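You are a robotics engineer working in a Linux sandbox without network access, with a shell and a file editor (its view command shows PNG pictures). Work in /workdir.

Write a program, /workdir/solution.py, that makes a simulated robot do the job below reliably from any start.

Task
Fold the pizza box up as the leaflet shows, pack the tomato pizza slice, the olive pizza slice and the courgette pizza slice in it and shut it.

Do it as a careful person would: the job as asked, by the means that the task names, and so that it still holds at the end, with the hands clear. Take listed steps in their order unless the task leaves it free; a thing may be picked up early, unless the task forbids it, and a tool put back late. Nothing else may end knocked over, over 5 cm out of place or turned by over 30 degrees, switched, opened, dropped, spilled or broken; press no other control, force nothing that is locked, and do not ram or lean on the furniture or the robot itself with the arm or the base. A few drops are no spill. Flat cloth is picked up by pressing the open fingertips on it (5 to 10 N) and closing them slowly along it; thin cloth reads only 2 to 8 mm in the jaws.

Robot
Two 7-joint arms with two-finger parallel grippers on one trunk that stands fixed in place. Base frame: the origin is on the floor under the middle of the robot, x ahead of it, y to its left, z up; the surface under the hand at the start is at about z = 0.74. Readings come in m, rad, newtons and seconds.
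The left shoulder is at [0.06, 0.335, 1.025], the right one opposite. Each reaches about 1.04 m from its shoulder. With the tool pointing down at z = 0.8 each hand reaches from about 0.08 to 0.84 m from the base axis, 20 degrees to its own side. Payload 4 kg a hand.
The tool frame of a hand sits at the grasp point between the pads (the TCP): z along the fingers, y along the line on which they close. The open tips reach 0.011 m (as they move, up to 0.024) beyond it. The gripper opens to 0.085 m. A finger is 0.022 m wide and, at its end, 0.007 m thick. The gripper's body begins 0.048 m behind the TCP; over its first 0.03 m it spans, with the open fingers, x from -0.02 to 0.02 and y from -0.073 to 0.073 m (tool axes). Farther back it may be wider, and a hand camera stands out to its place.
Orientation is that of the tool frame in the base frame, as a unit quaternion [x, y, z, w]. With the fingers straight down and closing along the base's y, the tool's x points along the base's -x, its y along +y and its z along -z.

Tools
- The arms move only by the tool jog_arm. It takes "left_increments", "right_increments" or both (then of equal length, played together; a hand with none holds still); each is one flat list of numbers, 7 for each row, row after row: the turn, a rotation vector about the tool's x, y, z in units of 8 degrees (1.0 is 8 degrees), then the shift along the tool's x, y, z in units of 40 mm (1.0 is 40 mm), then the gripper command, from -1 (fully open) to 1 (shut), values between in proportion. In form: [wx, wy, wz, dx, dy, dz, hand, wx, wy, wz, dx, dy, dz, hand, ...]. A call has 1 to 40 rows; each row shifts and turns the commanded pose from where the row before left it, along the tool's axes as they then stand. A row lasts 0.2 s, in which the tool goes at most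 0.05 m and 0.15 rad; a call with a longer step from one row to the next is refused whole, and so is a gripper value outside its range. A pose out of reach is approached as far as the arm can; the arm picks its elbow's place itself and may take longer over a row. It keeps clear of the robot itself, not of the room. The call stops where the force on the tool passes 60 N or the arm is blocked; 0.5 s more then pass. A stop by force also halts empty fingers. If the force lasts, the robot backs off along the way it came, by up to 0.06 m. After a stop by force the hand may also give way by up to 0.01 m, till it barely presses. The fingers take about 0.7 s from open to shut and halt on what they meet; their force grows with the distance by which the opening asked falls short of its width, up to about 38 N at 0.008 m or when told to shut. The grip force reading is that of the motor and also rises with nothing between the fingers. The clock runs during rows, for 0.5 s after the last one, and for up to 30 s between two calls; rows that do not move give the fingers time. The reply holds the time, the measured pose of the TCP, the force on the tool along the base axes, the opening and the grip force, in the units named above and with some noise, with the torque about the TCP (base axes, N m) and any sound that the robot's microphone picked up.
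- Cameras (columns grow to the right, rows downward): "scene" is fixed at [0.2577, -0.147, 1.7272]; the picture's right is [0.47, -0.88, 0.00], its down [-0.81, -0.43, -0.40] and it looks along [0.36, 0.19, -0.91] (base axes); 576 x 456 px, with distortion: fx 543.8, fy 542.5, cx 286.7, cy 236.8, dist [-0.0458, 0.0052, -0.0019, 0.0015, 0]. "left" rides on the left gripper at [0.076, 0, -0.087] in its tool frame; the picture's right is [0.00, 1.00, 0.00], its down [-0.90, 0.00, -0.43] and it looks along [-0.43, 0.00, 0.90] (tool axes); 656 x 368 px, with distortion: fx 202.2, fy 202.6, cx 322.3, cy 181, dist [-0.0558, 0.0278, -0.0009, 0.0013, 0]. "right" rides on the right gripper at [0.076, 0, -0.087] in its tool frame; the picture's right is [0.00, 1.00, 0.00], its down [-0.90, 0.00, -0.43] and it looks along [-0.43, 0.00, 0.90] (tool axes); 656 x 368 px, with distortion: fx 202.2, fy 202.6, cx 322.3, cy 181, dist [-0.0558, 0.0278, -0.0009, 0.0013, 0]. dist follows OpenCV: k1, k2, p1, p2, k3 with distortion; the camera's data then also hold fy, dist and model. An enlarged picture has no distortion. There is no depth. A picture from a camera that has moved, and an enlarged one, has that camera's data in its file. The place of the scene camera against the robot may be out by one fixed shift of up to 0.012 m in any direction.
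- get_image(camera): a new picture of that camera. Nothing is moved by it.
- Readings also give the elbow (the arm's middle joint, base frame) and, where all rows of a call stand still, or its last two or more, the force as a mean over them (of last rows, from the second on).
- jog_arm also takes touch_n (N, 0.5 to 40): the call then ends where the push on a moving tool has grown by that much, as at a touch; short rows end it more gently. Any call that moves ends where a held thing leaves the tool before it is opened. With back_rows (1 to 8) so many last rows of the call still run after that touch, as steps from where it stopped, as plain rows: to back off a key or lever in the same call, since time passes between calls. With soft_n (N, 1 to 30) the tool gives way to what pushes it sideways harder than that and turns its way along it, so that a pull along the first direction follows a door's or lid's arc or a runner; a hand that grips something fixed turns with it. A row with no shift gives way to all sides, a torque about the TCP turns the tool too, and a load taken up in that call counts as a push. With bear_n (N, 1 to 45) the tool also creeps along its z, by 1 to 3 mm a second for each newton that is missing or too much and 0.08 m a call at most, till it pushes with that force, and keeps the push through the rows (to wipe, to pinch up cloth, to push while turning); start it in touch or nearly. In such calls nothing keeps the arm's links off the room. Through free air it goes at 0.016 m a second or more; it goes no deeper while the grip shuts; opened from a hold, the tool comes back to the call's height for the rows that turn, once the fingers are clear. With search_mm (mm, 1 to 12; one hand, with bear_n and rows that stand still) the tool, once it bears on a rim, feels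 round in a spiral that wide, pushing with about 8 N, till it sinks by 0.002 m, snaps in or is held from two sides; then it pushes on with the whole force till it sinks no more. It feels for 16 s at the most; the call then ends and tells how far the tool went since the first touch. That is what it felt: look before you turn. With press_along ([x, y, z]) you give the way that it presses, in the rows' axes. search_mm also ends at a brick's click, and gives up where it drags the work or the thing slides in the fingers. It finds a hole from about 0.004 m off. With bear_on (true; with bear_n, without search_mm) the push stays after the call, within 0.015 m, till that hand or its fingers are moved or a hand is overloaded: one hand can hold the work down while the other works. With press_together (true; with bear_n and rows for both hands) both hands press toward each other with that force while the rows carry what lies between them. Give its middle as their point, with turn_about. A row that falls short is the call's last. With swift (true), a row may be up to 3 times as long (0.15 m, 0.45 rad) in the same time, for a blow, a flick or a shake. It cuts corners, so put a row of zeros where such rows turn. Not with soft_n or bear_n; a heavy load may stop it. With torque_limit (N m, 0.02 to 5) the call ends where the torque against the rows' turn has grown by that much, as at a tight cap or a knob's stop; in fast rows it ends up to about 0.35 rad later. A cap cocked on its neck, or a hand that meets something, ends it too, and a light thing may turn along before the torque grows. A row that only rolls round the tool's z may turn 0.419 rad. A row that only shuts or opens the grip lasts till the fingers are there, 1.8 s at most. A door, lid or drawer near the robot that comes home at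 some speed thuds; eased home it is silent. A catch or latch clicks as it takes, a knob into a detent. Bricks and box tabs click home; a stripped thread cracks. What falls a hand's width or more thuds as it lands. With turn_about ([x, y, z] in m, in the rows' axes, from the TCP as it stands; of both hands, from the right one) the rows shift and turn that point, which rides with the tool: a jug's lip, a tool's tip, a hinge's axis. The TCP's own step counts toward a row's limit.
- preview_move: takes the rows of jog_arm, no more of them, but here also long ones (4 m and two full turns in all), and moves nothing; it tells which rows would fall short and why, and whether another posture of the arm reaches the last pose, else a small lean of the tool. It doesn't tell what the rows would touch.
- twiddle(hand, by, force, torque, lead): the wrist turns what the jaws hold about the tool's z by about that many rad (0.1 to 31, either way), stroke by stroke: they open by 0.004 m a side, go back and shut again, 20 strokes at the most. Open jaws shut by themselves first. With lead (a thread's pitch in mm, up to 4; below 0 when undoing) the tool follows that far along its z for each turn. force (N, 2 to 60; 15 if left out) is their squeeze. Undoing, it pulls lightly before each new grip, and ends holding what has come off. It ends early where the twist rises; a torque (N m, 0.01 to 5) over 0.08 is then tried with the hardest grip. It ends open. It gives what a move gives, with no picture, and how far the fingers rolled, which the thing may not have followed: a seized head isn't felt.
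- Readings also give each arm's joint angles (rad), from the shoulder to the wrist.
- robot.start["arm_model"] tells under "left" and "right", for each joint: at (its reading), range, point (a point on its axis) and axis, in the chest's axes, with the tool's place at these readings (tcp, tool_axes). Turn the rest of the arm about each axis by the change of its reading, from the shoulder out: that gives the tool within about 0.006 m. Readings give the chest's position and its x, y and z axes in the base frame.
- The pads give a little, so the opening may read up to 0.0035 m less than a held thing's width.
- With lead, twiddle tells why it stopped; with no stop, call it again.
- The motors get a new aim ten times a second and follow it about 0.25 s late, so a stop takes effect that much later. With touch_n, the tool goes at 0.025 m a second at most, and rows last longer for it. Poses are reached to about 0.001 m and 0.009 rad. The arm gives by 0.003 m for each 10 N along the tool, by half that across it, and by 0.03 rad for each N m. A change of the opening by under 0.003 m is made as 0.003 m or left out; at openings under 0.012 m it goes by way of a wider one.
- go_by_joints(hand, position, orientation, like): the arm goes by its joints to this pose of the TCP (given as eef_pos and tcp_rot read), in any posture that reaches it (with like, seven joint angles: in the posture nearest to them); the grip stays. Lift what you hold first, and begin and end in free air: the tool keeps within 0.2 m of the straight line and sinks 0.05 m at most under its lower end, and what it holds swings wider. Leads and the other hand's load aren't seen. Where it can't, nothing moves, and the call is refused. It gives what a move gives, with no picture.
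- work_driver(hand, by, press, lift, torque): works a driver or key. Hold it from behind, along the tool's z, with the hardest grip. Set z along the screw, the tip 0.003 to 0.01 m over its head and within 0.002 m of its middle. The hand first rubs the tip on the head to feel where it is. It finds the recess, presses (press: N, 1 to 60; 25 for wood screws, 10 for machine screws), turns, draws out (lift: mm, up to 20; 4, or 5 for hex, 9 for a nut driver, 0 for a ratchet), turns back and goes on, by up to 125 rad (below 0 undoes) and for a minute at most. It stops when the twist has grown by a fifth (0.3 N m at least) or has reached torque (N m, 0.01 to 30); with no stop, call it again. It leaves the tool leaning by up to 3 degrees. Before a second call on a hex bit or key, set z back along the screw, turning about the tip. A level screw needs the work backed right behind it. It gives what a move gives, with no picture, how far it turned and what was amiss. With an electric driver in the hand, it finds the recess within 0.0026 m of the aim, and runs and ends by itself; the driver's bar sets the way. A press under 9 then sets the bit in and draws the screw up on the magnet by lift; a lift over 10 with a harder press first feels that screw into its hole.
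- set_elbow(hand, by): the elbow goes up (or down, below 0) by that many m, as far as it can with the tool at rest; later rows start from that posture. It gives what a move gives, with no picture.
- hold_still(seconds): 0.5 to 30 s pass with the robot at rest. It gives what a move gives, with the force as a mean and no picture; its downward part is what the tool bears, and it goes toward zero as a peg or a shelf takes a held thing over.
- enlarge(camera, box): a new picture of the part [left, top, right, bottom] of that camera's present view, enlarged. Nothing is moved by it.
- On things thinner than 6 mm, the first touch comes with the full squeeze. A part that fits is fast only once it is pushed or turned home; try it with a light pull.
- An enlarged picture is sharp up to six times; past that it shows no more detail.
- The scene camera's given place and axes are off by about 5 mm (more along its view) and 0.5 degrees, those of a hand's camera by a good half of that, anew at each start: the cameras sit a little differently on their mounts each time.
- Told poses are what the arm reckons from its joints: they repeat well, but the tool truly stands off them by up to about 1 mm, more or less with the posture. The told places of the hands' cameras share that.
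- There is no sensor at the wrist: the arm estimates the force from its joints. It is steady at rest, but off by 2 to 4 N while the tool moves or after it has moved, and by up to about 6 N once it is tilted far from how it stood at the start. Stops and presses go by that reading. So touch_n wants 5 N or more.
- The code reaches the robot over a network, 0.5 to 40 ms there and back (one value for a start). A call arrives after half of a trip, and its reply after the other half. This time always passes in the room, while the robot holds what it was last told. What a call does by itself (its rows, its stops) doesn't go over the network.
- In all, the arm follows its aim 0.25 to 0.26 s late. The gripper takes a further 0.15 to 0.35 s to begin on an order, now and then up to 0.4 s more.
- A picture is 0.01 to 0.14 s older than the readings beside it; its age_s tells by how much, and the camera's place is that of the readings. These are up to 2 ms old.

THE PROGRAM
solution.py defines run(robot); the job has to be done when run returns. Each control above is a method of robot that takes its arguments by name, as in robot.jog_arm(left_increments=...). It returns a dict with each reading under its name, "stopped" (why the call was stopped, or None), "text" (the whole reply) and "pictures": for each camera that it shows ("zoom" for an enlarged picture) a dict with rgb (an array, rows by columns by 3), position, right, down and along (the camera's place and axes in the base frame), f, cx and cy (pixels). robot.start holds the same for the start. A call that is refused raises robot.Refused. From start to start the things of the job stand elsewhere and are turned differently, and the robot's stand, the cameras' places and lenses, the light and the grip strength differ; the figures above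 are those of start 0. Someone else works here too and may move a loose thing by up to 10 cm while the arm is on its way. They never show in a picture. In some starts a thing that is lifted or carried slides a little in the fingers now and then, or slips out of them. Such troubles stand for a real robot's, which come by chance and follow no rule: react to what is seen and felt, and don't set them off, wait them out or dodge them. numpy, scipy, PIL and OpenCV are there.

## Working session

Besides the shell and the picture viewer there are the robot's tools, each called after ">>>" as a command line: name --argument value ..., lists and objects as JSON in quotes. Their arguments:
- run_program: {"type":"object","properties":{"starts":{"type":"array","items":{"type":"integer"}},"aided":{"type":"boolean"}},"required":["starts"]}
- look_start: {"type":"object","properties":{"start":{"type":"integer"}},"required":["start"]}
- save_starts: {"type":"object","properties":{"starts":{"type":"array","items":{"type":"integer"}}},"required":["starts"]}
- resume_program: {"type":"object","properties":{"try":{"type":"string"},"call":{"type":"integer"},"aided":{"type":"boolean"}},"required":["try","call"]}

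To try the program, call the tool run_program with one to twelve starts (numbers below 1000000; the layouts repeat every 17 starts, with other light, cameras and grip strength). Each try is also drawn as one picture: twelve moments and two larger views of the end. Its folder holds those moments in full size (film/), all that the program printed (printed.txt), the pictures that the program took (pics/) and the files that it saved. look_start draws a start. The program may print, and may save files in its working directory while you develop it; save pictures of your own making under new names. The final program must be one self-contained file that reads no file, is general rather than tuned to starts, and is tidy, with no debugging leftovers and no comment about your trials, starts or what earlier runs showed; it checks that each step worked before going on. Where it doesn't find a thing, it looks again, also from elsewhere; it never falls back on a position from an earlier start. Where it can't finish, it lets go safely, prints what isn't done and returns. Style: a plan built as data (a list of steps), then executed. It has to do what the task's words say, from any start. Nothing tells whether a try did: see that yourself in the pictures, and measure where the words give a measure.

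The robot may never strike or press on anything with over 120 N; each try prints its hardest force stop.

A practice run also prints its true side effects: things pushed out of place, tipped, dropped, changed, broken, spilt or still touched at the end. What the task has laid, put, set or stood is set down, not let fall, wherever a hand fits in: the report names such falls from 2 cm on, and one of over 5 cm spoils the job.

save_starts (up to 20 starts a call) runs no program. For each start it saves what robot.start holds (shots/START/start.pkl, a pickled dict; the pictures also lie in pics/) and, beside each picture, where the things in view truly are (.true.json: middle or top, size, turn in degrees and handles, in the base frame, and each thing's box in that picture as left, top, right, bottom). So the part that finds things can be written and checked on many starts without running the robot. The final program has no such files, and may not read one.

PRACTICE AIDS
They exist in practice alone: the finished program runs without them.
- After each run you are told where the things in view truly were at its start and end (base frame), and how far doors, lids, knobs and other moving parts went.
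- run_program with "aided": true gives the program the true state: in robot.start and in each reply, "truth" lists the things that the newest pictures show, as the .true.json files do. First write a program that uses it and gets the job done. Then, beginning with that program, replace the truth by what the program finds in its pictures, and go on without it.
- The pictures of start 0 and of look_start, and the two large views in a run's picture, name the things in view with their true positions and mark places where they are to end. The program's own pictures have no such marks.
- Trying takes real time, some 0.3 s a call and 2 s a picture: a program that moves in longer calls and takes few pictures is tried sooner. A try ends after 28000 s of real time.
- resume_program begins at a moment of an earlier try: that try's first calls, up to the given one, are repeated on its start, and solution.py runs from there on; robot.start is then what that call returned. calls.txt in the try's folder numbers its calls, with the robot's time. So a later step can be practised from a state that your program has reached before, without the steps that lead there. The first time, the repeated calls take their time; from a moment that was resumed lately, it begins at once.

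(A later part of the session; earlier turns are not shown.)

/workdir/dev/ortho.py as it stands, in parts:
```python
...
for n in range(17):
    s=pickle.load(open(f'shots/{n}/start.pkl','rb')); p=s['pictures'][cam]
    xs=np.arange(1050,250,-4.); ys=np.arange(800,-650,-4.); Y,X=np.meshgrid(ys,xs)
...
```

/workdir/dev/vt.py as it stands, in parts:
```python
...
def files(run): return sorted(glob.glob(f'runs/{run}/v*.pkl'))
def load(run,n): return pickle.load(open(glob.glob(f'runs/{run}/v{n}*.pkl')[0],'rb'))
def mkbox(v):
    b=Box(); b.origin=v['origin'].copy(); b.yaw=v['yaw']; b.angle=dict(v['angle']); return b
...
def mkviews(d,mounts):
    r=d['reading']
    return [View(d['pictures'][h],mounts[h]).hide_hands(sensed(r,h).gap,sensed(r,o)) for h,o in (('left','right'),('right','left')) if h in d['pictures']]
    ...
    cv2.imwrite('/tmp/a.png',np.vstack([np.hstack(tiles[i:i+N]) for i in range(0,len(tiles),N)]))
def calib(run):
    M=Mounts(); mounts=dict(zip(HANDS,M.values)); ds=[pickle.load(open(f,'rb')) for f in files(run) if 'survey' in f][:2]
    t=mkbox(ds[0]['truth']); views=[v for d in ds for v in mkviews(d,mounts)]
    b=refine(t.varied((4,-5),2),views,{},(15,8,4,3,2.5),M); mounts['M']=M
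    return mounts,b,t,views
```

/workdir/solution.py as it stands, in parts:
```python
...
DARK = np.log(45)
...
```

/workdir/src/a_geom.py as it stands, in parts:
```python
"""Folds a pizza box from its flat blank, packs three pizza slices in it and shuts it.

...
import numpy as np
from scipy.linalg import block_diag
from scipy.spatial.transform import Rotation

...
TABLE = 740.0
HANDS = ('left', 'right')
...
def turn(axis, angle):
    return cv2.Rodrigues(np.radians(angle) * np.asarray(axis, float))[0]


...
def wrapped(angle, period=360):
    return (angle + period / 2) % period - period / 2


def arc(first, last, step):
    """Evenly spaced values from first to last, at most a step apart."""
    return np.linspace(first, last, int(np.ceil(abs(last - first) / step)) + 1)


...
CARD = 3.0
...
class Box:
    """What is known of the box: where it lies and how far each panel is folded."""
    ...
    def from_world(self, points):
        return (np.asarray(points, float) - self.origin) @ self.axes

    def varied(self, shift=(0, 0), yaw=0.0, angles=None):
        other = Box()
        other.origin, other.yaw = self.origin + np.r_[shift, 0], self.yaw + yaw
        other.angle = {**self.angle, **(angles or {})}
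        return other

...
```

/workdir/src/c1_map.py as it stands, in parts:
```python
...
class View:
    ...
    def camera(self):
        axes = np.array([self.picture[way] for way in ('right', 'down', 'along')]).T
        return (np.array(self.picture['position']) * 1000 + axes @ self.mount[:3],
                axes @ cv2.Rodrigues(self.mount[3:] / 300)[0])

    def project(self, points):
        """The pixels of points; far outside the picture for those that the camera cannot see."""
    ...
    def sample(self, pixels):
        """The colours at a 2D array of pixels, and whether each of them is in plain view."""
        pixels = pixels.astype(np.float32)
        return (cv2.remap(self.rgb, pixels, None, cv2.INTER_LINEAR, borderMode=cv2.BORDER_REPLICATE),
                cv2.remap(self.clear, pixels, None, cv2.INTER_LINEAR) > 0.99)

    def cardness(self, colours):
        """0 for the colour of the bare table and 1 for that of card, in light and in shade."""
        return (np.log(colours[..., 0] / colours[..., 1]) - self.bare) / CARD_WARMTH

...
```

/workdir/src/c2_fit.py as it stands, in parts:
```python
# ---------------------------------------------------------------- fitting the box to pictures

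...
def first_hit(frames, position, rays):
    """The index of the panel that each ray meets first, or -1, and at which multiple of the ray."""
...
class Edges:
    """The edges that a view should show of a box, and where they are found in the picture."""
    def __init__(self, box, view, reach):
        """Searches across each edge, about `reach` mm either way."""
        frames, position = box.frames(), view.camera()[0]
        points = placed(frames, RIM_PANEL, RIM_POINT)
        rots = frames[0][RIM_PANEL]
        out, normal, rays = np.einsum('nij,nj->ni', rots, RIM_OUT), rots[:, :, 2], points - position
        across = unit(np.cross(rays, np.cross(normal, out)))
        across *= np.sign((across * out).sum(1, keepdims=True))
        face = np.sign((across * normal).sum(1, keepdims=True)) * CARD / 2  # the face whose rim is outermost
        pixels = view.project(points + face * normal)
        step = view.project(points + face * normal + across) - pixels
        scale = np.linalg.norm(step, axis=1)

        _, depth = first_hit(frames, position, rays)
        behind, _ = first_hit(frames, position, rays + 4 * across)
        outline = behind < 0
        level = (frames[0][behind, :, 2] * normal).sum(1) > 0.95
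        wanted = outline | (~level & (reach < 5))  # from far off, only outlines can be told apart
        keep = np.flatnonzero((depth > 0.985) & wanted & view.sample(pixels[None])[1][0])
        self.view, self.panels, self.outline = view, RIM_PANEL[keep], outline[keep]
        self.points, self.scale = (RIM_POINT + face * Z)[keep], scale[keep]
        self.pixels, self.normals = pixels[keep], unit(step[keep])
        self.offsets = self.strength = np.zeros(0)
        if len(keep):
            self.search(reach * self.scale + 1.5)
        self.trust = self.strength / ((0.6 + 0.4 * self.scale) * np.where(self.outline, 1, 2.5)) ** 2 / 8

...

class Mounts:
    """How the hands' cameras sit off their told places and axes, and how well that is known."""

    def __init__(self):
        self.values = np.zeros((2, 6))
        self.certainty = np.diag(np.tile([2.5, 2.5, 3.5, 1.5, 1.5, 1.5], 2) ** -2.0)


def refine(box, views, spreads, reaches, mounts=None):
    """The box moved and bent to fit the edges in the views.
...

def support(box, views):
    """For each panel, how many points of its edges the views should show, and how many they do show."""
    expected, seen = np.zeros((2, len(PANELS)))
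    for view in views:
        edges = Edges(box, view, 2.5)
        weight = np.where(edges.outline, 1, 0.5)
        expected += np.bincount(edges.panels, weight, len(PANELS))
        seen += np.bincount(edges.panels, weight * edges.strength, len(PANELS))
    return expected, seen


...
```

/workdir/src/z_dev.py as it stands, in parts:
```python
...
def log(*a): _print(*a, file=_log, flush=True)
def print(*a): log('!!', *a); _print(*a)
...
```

View /tmp/a.png

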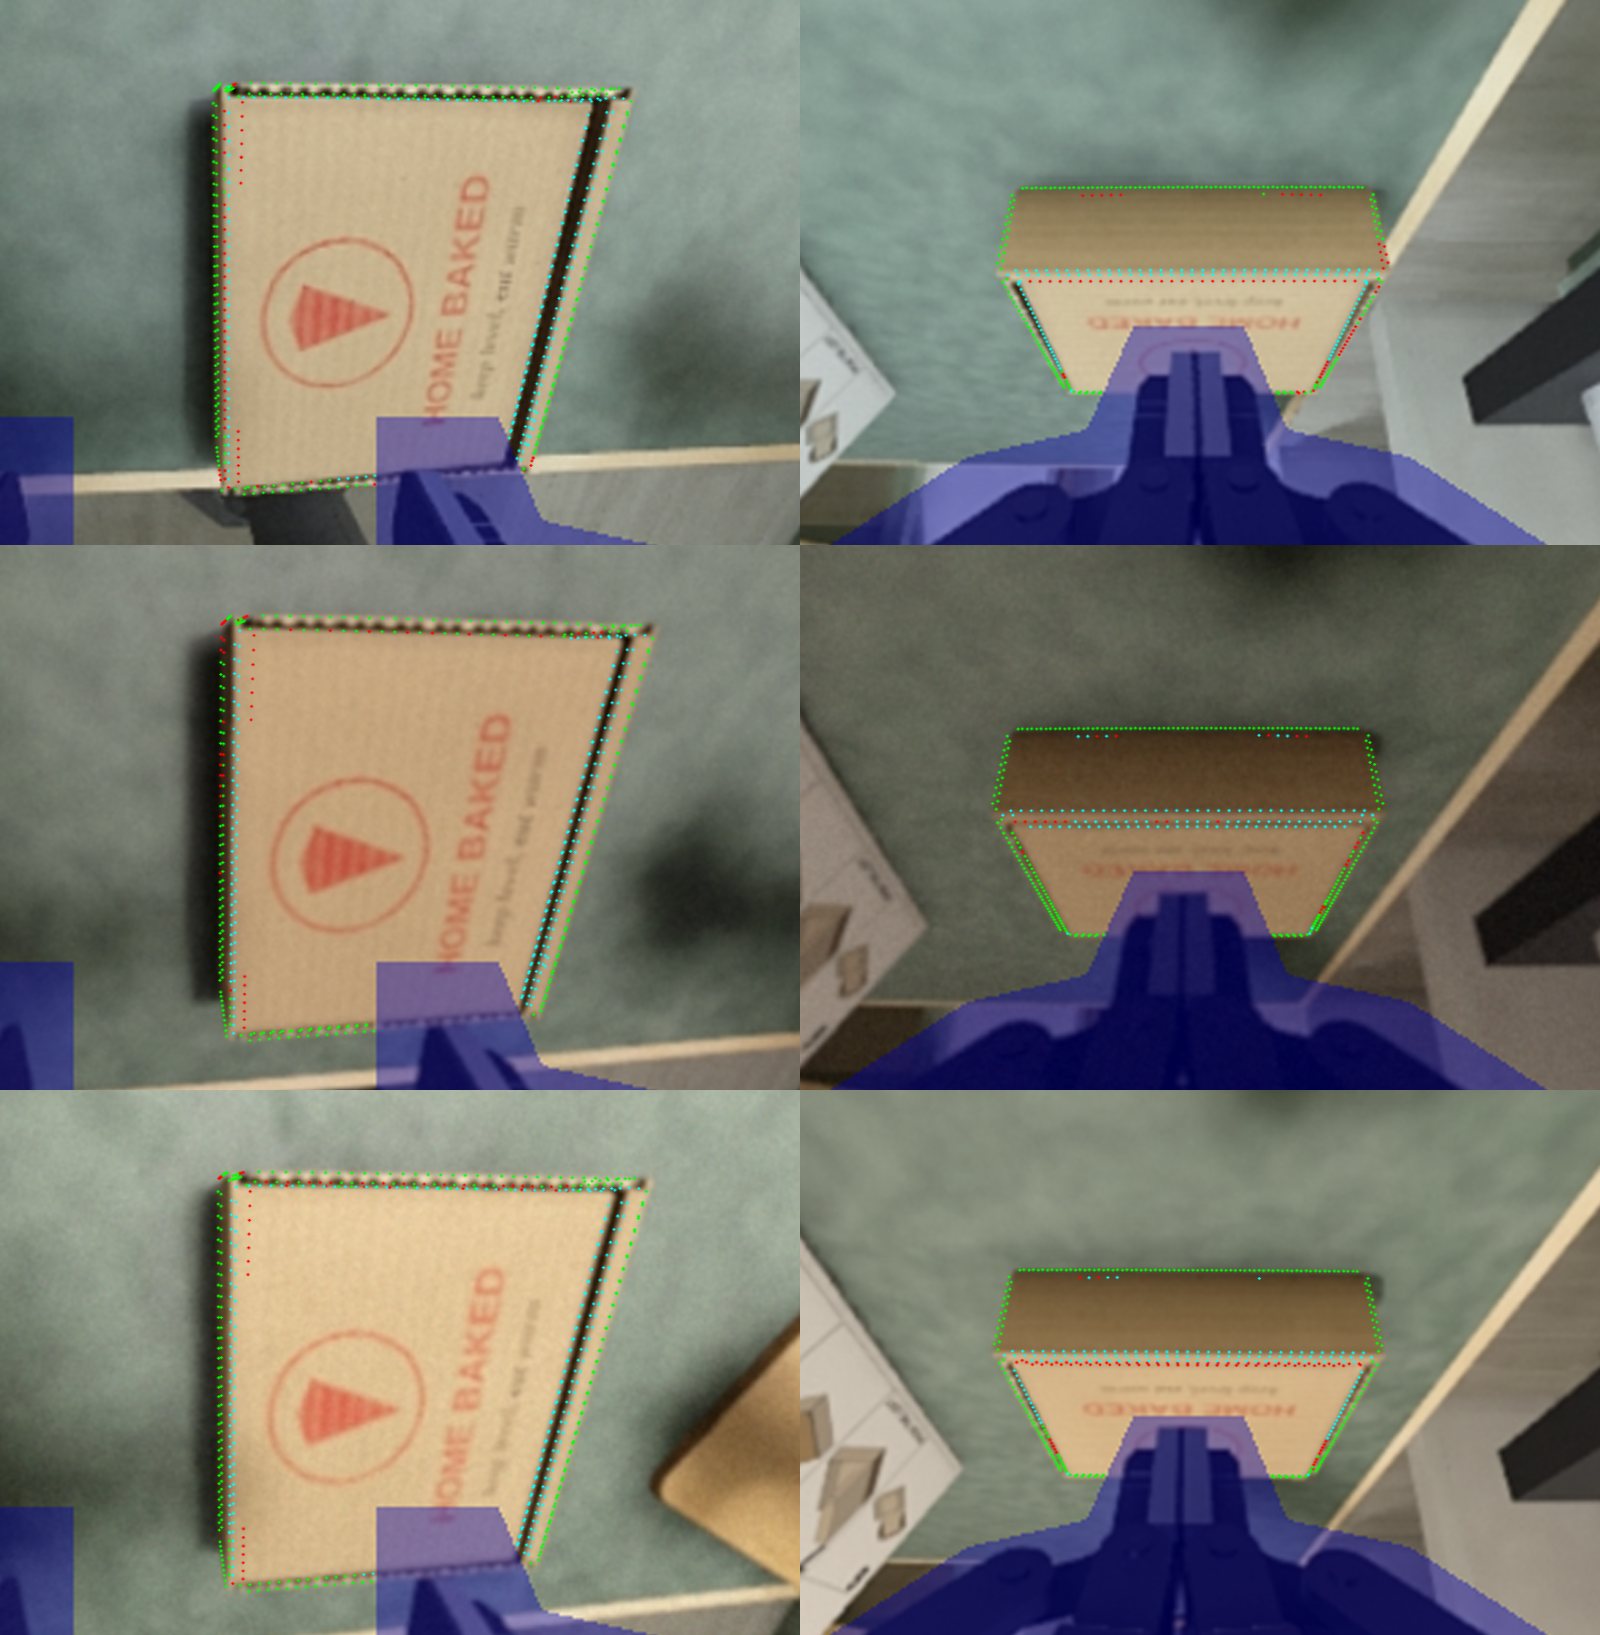

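```bash
cd /workdir; python3 - <<'E'
p='src/c2_fit.py'; s=open(p).read()
s=s.replace('''        behind, _ = first_hit(frames, position, rays + 4 * across)
''','''        behind, farther = (first_hit(frames, position, rays + aside * across)[0] for aside in (2, 4.5))
        behind = np.where(farther < 0, behind, farther)
''')
a=s.index('class Mounts:'); b=s.index('def support(')
s=s[:a]+'''def refine(box, views, spreads, reaches=(18, 9, 4, 3, 2.5), mounts=()):
    """The box moved and bent to fit the edges in the views.

    `spreads` tells how far the angle of each panel in it may be off. Any cameras' `mounts` are fitted too, in place.
    """
    names, count = list(spreads), 3 + len(spreads)
    prior = np.diag(np.r_[6, 6, 2, list(spreads.values()), [2.5, 2.5, 3.5, 1.5, 1.5, 1.5] * len(mounts)] ** -2.0)
    change = np.zeros(len(prior))

    def changed(by):
        for mount, value in zip(mounts, by[count:].reshape(-1, 6)):
            mount[:] = value
        return box.varied(by[:2], by[2], {name: box.angle[name] + part for name, part in zip(names, by[3:])})

    def misses(by):
        frames = changed(by).frames()
        return np.concatenate([edges.misses(frames) for edges in found])

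    for reach in reaches:
        found = [Edges(changed(change), view, reach) for view in views]
        miss = misses(change)
        slope = np.array([misses(change + 0.1 * way) - miss for way in np.eye(len(change))]).T / 0.1
        limit = np.concatenate([0.5 + edges.scale * reach / 4 for edges in found])
        trust = np.concatenate([edges.trust for edges in found])
        step = np.zeros(len(change))
        for _ in range(6):
            weighted = slope.T * trust / (1 + ((miss + slope @ step) / limit) ** 2)
            step = -np.linalg.solve(weighted @ slope + prior, weighted @ miss + prior @ change)
        change += step
    return changed(change)


'''+s[b:]
open(p,'w').write(s)
p='src/a_geom.py'; s=open(p).read()
s=s.replace("from scipy.linalg import block_diag\n","")
open(p,'w').write(s)
p='dev/vt.py'; s=open(p).read()
a=s.index('def calib(')
s=s[:a]+'''def calib(run):
    mounts={h:np.zeros(6) for h in HANDS}; ds=[pickle.load(open(f,'rb')) for f in files(run) if 'survey' in f][:2]
    t=mkbox(ds[0]['truth']); views=[v for d in ds for v in mkviews(d,mounts)]
    b=refine(t.varied((4,-5),2),views,{},mounts=list(mounts.values()))
    return mounts,b,t,views
'''
open(p,'w').write(s)
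E
cat > src/c3_slices.py <<'E'
# ---------------------------------------------------------------- finding the slices

SAUCE_HALF = np.array([44.0, 20.5])
SAUCE_HEIGHT = 12
CRUST_LENGTH = 12
BOARD_HEIGHT = 12


class Slice(NamedTuple):
    """A slice as seen: the middle of its underside, the way to its crust, and how like each kind it is."""
    centre: np.ndarray
    yaw: float
    likeness: dict


def level_grid(centre, yaw, half, cell):
    """Points on a level rectangle, and their offsets along and across it."""
    offsets = cell * np.dstack(np.mgrid[-(half[0] // cell):half[0] // cell + 1, -(half[1] // cell):half[1] // cell + 1])
    return centre + offsets @ turn(Z, yaw).T[:2], offsets


def redness(colours):
    """High on tomato sauce, even where it glares, and much the same on card, wood and table."""
    red, green, blue = np.moveaxis(np.log(colours + 12), -1, 0)
    return red + blue - 2 * green


def match_sauce(view, centre, half, cell, yaws):
    """How well the sauce's red rectangle fits at each point round a centre, at which yaw, and the points."""
    points, _ = level_grid(centre, 0, (half, half), cell)
    colours, clear = view.sample(view.project(points))
    clear &= colours[..., 0] > DARK
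    plain = np.median(redness(view.rgb[::4, ::4])[view.rgb[::4, ::4, 1] > DARK])
    sauce = np.float32(np.clip((redness(colours) - plain - 0.04) / 0.14, 0, 1) * clear)
    _, offsets = level_grid(0, 0, (58, 58), cell)
    scores = []
    for yaw in yaws:
        outside = (np.abs(offsets @ turn(Z, yaw)[:2, :2]) - SAUCE_HALF).max(2)
        inner = np.clip(-outside / cell, 0, 1) * np.where(outside > -5, 1, 0.25)
        outer = np.clip(outside / cell, 0, 1) * (outside < 6)
        scores.append(cv2.filter2D(sauce, -1, inner / inner.sum() - outer / outer.sum(), borderType=cv2.BORDER_CONSTANT))
    return np.max(scores, 0), np.asarray(yaws)[np.argmax(scores, 0)], points


def examine(view, box, sauce, yaw):
    """The slice whose sauce was roughly found at a point."""
    position = view.camera()[0]
    if (np.abs(box.from_world(sauce)[:2]) < 90).all():
        floor = CARD
    else:
        points, offsets = level_grid(sauce - Z * SAUCE_HEIGHT, yaw, (40, 30), 2)
        colours, clear = view.sample(view.project(points))
        beside = view.cardness(colours)[(np.abs(offsets[..., 1]) > 26) & clear]
        floor = BOARD_HEIGHT if (beside > 0.6).sum() >= 0.4 * len(beside) else 0
    sauce = position + (sauce - position) * (position[2] - TABLE - floor - SAUCE_HEIGHT) / (position[2] - sauce[2])
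    scores, yaws, points = match_sauce(view, sauce, 66, 1, yaw + arc(-7.5, 7.5, 1.5))
    best = np.unravel_index(scores.argmax(), scores.shape)
    sauce, yaw = points[best], yaws[best]

    points, offsets = level_grid(sauce, yaw, (54, 16), 1)
    colours, along = np.log(view.sample(view.project(points))[0]), offsets[..., 0]
    golden = (colours[..., 0] - colours[..., 2]) * (np.abs(along) > 46)
    bare_sauce = redness(np.exp(colours)) * (np.abs(np.abs(along) - 39) < 4)
    yaw += 180 * (((golden + bare_sauce) * np.sign(along)).sum() < 0)
    top = colours[np.abs(along[:, 0]) < 42]
    olive = -np.percentile(top[..., 0] - cv2.blur(top[..., 0], (15, 15)), 3) / 0.2
    courgette = 2 - np.percentile(view.cardness(np.exp(top)), 15) / 0.9
    likeness = {'tomato': 2 - max(olive, courgette), 'olive': olive, 'courgette': courgette}
    return Slice(sauce + turn(Z, yaw) @ (CRUST_LENGTH / 2, 0, -SAUCE_HEIGHT), yaw, likeness)


def find_slices(view, box):
    position, axes = view.camera()
    centre = np.r_[(position + axes[:, 2] * 60)[:2], TABLE + 20]
    scores, yaws, points = match_sauce(view, centre, 380, 2.5, range(0, 180, 6))
    slices = []
    while scores.max() > 0.33 and len(slices) < 3:
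        best = np.unravel_index(scores.argmax(), scores.shape)
        slices.append(examine(view, box, points[best], yaws[best]))
        SC.append(scores.max())
        scores[(np.abs((points - points[best]) @ turn(Z, yaws[best]))[..., :2] < (80, 41)).all(2)] = 0
    SC.append(-scores.max())
    return slices
E
cat > /tmp/t6.py <<'E'
exec(open('/workdir/dev/vt.py').read())
import json
SC=[]
def report(tag,v,box,things):
    SC.clear(); t0=time.time(); S=find_slices(v,box); o=''
    for s,sc in zip(S,SC):
        k=min(things,key=lambda k:np.linalg.norm(np.array(things[k]['centre'])*1000-s.centre)); t=things[k]; e=(s.centre+10*Z-np.array(t['centre'])*1000)@turn(Z,t['yaw'])
        o+=f" | {k[:3]} {sc:.2f} {e[0]:+.0f},{e[1]:+.0f},{e[2]:+.0f},{wrapped(s.yaw-t['yaw']):+.0f} o{s.likeness['olive']:.1f} c{s.likeness['courgette']:.1f}"
    print(tag,f'rest {-SC[-1]:.2f}',o)
for run,cal in (('055_start0','051_start0'),('056_start0','051_start0'),('057_start2',)*2,('057_start9',)*2):
    mounts=calib(cal)[0]; last=None
    for f in files(run):
        d=pickle.load(open(f,'rb'))
        if d['tag']=='held' or 12<d['n']<265 or last==d['reading']['right_eef_pos']: continue
        last=d['reading']['right_eef_pos']
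        report(f[-20:-4],mkviews(d,mounts)[1],mkbox(d['truth']),{k:t for k,t in d['things'].items() if 'slice' in k})
for n in range(17):
    s=pickle.load(open(f'shots/{n}/start.pkl','rb')); t=json.load(open(glob.glob(f'shots/{n}/pics/*scene*.true.json')[0])); t=t if isinstance(t,list) else t.get('things',t)
    report(n,mkviews(dict(reading=s,pictures=s['pictures']),{h:np.zeros(6) for h in HANDS})[1],Box(),{x['name']:x for x in t if 'slice' in x['name']})
E
time python3 /tmp/t6.py
```

```text
start0/v270_look rest 0.15 
start0/v275_look rest 0.25 
start0/v295_look rest 0.24 
tart0/v302_slice rest 0.28  | tom 0.55 -12,-0,+0,+180 o0.9 c0.5 | oli 0.54 -10,+1,+0,+180 o2.0 c1.2 | cou 0.51 -0,+1,+0,-0 o1.5 c1.4
start0/v310_look rest 0.27  | oli 0.68 -12,+2,+0,+180 o1.9 c1.2 | oli 0.57 -5,-64,+0,+94 o0.6 c0.7 | cou 0.47 +0,+2,+0,-0 o1.9 c1.4
tart0/v318_slice rest 0.26  | tom 0.61 -2,-0,+0,-0 o0.9 c0.5 | oli 0.60 -11,+1,+0,+180 o1.8 c1.2 | cou 0.50 -0,+1,+0,+0 o1.6 c1.4
tart0/v322_slice rest 0.27  | oli 0.60 -11,+1,+0,+180 o1.8 c1.2 | tom 0.59 -1,-1,+0,-0 o0.8 c0.4 | cou 0.52 -13,+1,+0,-180 o1.7 c1.4
start0/v331_look rest 0.26  | oli 0.67 -12,+1,+0,+180 o1.9 c1.2 | oli 0.56 -15,-64,+0,+94 o0.7 c0.7 | cou 0.50 -13,+1,+0,-180 o1.8 c1.4
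tart0/v298_slice rest 0.24 
tart0/v302_slice rest 0.27  | tom 0.54 -12,-1,+0,+180 o0.9 c0.5 | oli 0.53 -11,+1,+0,+180 o2.0 c1.2 | cou 0.49 -1,+2,+0,-0 o1.8 c1.4
start0/v321_look rest 0.22  | tom 0.78 +1,-1,+0,-0 o0.4 c1.2
tart0/v328_slice rest 0.31  | oli 0.60 -12,-1,+0,+180 o2.4 c0.8 | cou 0.41 +1,+0,+0,-2 o1.5 c1.4
start0/v348_look rest 0.22  | tom 0.76 +1,-0,+0,-0 o0.4 c1.2 | oli 0.70 -12,+1,+0,-179 o2.3 c0.7
start0/v358_look rest 0.23  | tom 0.66 -0,-1,+0,+0 o0.4 c1.2 | oli 0.65 -0,+2,+0,+0 o2.5 c0.5
tart0/v365_slice rest 0.29  | cou 0.44 -12,-2,+0,+180 o1.4 c1.2
start0/v384_look rest 0.22  | tom 0.69 +0,-1,+0,+0 o0.4 c1.2 | oli 0.64 -1,+0,+0,+0 o2.5 c0.5 | cou 0.60 +1,-0,+0,-0 o0.7 c1.3
start0/v390_look rest 0.32  | oli 0.37 +29,-23,+0,-163 o0.9 c0.7 | tom 0.37 +39,-12,+0,-16 o1.2 c0.5 | oli 0.33 +134,+290,-3,-1 o0.5 c1.5
start0/v419_look rest 0.22 
art2/v005_survey rest 0.22  | tom 0.58 -3,-3,+0,+0 o0.5 c0.6 | cou 0.41 -4,-1,+0,+0 o0.7 c1.5
art2/v010_survey rest 0.19 
tart2/v267_slice rest 0.14 
tart2/v271_slice rest 0.37  | tom 0.48 -1,-1,+0,+0 o0.8 c0.4 | cou 0.47 -1,+1,+0,+0 o1.7 c1.2 | oli 0.45 +1,-0,+0,-1 o2.6 c0.8
start2/v290_look rest 0.15  | tom 0.70 +1,-2,+0,+0 o0.4 c1.2
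tart2/v297_slice rest 0.30  | oli 0.46 -12,-1,+0,-180 o1.9 c0.8 | cou 0.37 +1,+0,+0,+0 o1.8 c1.2 | oli 0.35 +48,-285,-12,+46 o0.2 c1.6
start2/v316_look rest 0.13  | tom 0.76 -0,-1,+0,+0 o0.4 c1.1 | oli 0.62 +1,-1,+0,+0 o2.1 c0.5
start2/v326_look rest 0.22  | tom 0.67 +1,-1,+0,-0 o0.4 c1.2 | oli 0.47 +1,-2,+0,+1 o2.3 c0.2
tart2/v333_slice rest 0.30 
start2/v345_look rest 0.29 
tart2/v353_slice rest 0.28  | cou 0.35 -1,-2,+0,+1 o0.9 c1.3
start2/v363_look rest 0.22  | cou 0.35 +1,-1,+0,+1 o0.9 c1.4
tart2/v371_slice rest 0.26  | cou 0.34 -0,-0,+0,+1 o0.9 c1.3
start2/v391_look rest 0.19  | tom 0.65 +1,-1,+0,-0 o0.4 c1.2 | cou 0.63 +1,-0,+0,+0 o0.7 c1.3 | oli 0.51 +1,-1,+0,-0 o2.3 c0.1
start2/v397_look rest 0.30  | oli 0.38 +45,-20,+0,+13 o0.8 c0.7 | oli 0.37 +75,+272,+9,-178 o0.2 c1.4 | oli 0.35 -65,+294,+9,+55 o0.3 c1.4
start2/v414_look rest 0.32 
art9/v005_survey rest 0.19  | oli 0.72 -10,-1,+0,+180 o2.0 c1.3 | tom 0.71 -10,-3,+0,+180 o0.8 c0.9 | cou 0.56 -9,-1,+0,+180 o0.8 c1.5
art9/v010_survey rest 0.14 
start9/v275_look rest 0.28 
tart9/v282_slice rest 0.28  | tom 0.54 +1,+1,+0,-0 o0.6 c0.9 | oli 0.52 -1,+4,+0,+1 o1.4 c1.4 | cou 0.49 -10,+5,+0,+180 o1.7 c1.5
start9/v301_look rest 0.26  | tom 0.75 -1,+1,+0,-0 o0.4 c1.4
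tart9/v308_slice rest 0.31  | oli 0.50 +0,+1,+0,+1 o1.4 c1.1 | cou 0.47 -1,+4,+0,-0 o0.9 c1.6 | oli 0.35 -148,-24,-12,+91 o2.1 c1.6
start9/v327_look rest 0.25  | oli 0.73 -0,-1,+0,-2 o2.2 c0.8 | tom 0.72 -1,+2,+0,-0 o0.3 c1.3
start9/v337_look rest 0.28  | tom 0.79 -1,+2,+0,+0 o0.4 c1.3 | oli 0.73 -2,-0,+0,+0 o2.4 c0.6
tart9/v344_slice rest 0.29  | tom 0.58 -17,+4,+0,-178 o1.2 c0.7 | tom 0.40 -9,-1,+9,-180 o1.2 c0.7 | cou 0.40 +2,+1,+0,-0 o1.0 c1.4
start9/v363_look rest 0.26  | tom 0.76 -1,+2,+0,+0 o0.4 c1.3 | oli 0.71 -1,-0,+0,+2 o2.6 c0.6 | cou 0.63 -0,+1,+0,-0 o0.6 c1.4
start9/v369_look rest 0.32  | oli 0.50 -33,-3,+0,-178 o2.7 c0.9 | tom 0.42 -31,-24,+0,+171 o1.2 c0.8
start9/v386_look rest 0.26 
0 rest 0.16  | oli 0.70 -7,+1,+0,-179 o1.3 c1.1 | tom 0.62 -7,-1,+0,+180 o0.5 c0.8 | cou 0.45 -7,+2,+0,-179 o0.8 c1.4
1 rest 0.10 
2 rest 0.29  | oli 0.59 -13,-1,+0,-180 o1.1 c1.2 | cou 0.44 -1,-1,+0,+0 o0.3 c1.6
3 rest 0.17  | oli 0.66 -11,-0,+0,-180 o0.4 c1.6 | tom 0.58 -12,-2,+0,-180 o0.2 c1.6 | cou 0.45 -10,+1,+0,+179 o0.4 c1.7
4 rest 0.14  | oli 0.71 -12,-1,+0,+180 o0.4 c1.5 | tom 0.69 -11,-3,+0,+180 o0.1 c1.6 | cou 0.59 -10,-0,+0,-180 o0.4 c1.6
5 rest 0.16  | tom 0.66 -0,-3,+0,-0 o0.6 c1.1 | cou 0.49 +0,+1,+0,+0 o0.5 c1.8 | oli 0.41 -11,-2,+0,-179 o1.3 c1.5
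6 rest 0.17  | oli 0.64 -10,+1,+0,-180 o0.7 c1.4 | tom 0.63 -11,+1,+0,-180 o0.4 c1.0 | cou 0.50 -10,+0,+0,-179 o0.4 c1.7
7 rest 0.16  | oli 0.67 -8,+1,+0,+180 o0.6 c1.5 | tom 0.58 +4,-2,+0,-0 o0.2 c1.5 | cou 0.54 +4,+3,+0,+0 o0.5 c1.5
8 rest 0.26  | tom 0.68 -11,-0,+0,+180 o0.6 c1.0 | oli 0.67 -10,+0,+0,-179 o0.8 c1.4 | cou 0.56 -11,+1,+0,-179 o0.4 c1.6
9 rest 0.17  | oli 0.70 -12,-0,+0,-179 o0.8 c1.4 | tom 0.68 -1,-1,+0,+1 o0.6 c0.8 | cou 0.56 -12,+0,+0,+180 o0.7 c1.6
10 rest 0.24  | tom 0.60 +1,-2,+0,-0 o0.4 c0.9 | oli 0.47 +1,+2,+0,+1 o0.8 c1.4 | cou 0.45 +2,+2,+0,+2 o0.7 c1.5
11 rest 0.17  | tom 0.68 -3,-1,+0,-0 o0.4 c1.0 | oli 0.63 -2,-0,+0,-0 o0.8 c1.4 | cou 0.54 -2,+1,+0,-0 o0.6 c1.6
12 rest 0.13  | oli 0.72 +0,-0,+0,+0 o0.9 c1.2 | tom 0.64 +1,-1,+0,+0 o0.4 c1.0 | cou 0.52 +1,+0,+0,-1 o0.6 c1.5
13 rest 0.18  | oli 0.73 +4,+0,+0,+0 o0.7 c1.3 | tom 0.70 +4,+1,+0,+0 o0.4 c0.9 | cou 0.54 +3,+2,+0,+0 o0.4 c1.6
14 rest 0.16  | oli 0.67 -11,-2,+0,-178 o0.7 c1.4 | tom 0.66 +1,-1,+0,+0 o0.3 c1.4 | cou 0.53 +2,-2,+0,+0 o0.7 c1.5
15 rest 0.24  | tom 0.60 -13,-3,+0,-180 o0.3 c1.3 | oli 0.58 -13,-0,+0,+179 o0.6 c1.4 | cou 0.55 -12,+2,+0,+179 o0.6 c1.5
16 rest 0.12  | tom 0.64 -14,+1,+0,+180 o0.5 c1.2 | cou 0.48 -17,+2,+0,-180 o1.3 c1.6 | oli 0.42 -16,+1,+0,+180 o2.1 c1.3
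real	0m21.365s
user	0m20.946s
sys	0m0.436s
```

```bash
cd /workdir; cat > /tmp/t7.py <<'E'
exec(open('/workdir/dev/vt.py').read())
import json
SC=[]; A={k:[] for k in ('tomato','olive','courgette')}; maps=[]; DATA=[]
for run,cal in (('055_start0','051_start0'),('056_start0','051_start0'),('057_start2',)*2,('057_start9',)*2):
    mounts=calib(cal)[0]; last=None
    for f in files(run):
        d=pickle.load(open(f,'rb'))
        if d['tag']=='held' or 12<d['n']<265 or last==d['reading']['right_eef_pos']: continue
        last=d['reading']['right_eef_pos']; v=mkviews(d,mounts)[1]
        DATA.append((f[-20:-4],dict(reading=d['reading'],pictures={'right':d['pictures']['right']}),mounts,d['truth'],{k:t for k,t in d['things'].items() if 'slice' in k}))
        for k in A:
            t=d['things'][k+' pizza slice']; c=np.array(t['centre'])*1000; uv=v.project(c)
            if not(250<uv[0]<400 and 60<uv[1]<180) or d['n']>368 and d['tag']=='look' and k!='courgette': continue
            g,_=level_grid(c+2*Z,t['yaw'],(62,32),.25); col,cl=v.sample(v.project(g))
            if cl.mean()>.97 and (redness(col)>.1).mean()>.1: A[k].append(col/col.mean())
        if f[-20:-4] in('tart2/v333_slice','tart9/v308_slice','tart2/v297_slice','tart9/v344_slice'):
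            r=redness(cv2.blur(v.rgb,(2,2))); plain=np.median(redness(v.rgb[::4,::4])[v.rgb[::4,::4,1]>DARK]); maps.append(np.uint8(np.clip(80+(r-plain)*400,0,255))[...,None].repeat(3,2)); maps.append(v.picture['rgb'][...,::-1])
for n in range(17):
    s=pickle.load(open(f'shots/{n}/start.pkl','rb')); t=json.load(open(glob.glob(f'shots/{n}/pics/*scene*.true.json')[0])); t=t if isinstance(t,list) else t.get('things',t)
    DATA.append((n,dict(reading={k:v for k,v in s.items() if k!='pictures'},pictures={'right':s['pictures']['right']}),{h:np.zeros(6) for h in HANDS},vars(Box()),{x['name']:x for x in t if 'slice' in x['name']}))
pickle.dump(DATA,open('/workdir/dev/slice_data.pkl','wb'))
T=[]
for k,a in A.items():
    print(k,len(a)); im=np.uint8(np.clip(np.mean(a,0)[...,::-1]*130,0,255)).copy()
    for x in range(-50,51,10): cv2.putText(im,str(x),(0,(x+62)*4+4),0,.35,(255,0,0)); im[(x+62)*4,26::8]=(255,0,0)
    for y in range(-20,21,10): cv2.putText(im,str(y),((y+32)*4-8,10),0,.35,(255,0,0)); im[14::8,(y+32)*4]=(255,0,0)
    T.append(im)
top=np.hstack(T); m=np.vstack([np.hstack([cv2.resize(x,(440,248),interpolation=cv2.INTER_AREA) for x in maps[i:i+4]]) for i in (0,4)])
o=np.zeros((1000,1760,3),'u1'); o[:497,:top.shape[1]]=top; o[500:996]=m; cv2.imwrite('/tmp/a.png',o)
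E
python3 /tmp/t7.py
```

```text
tomato 16
olive 10
courgette 8
```

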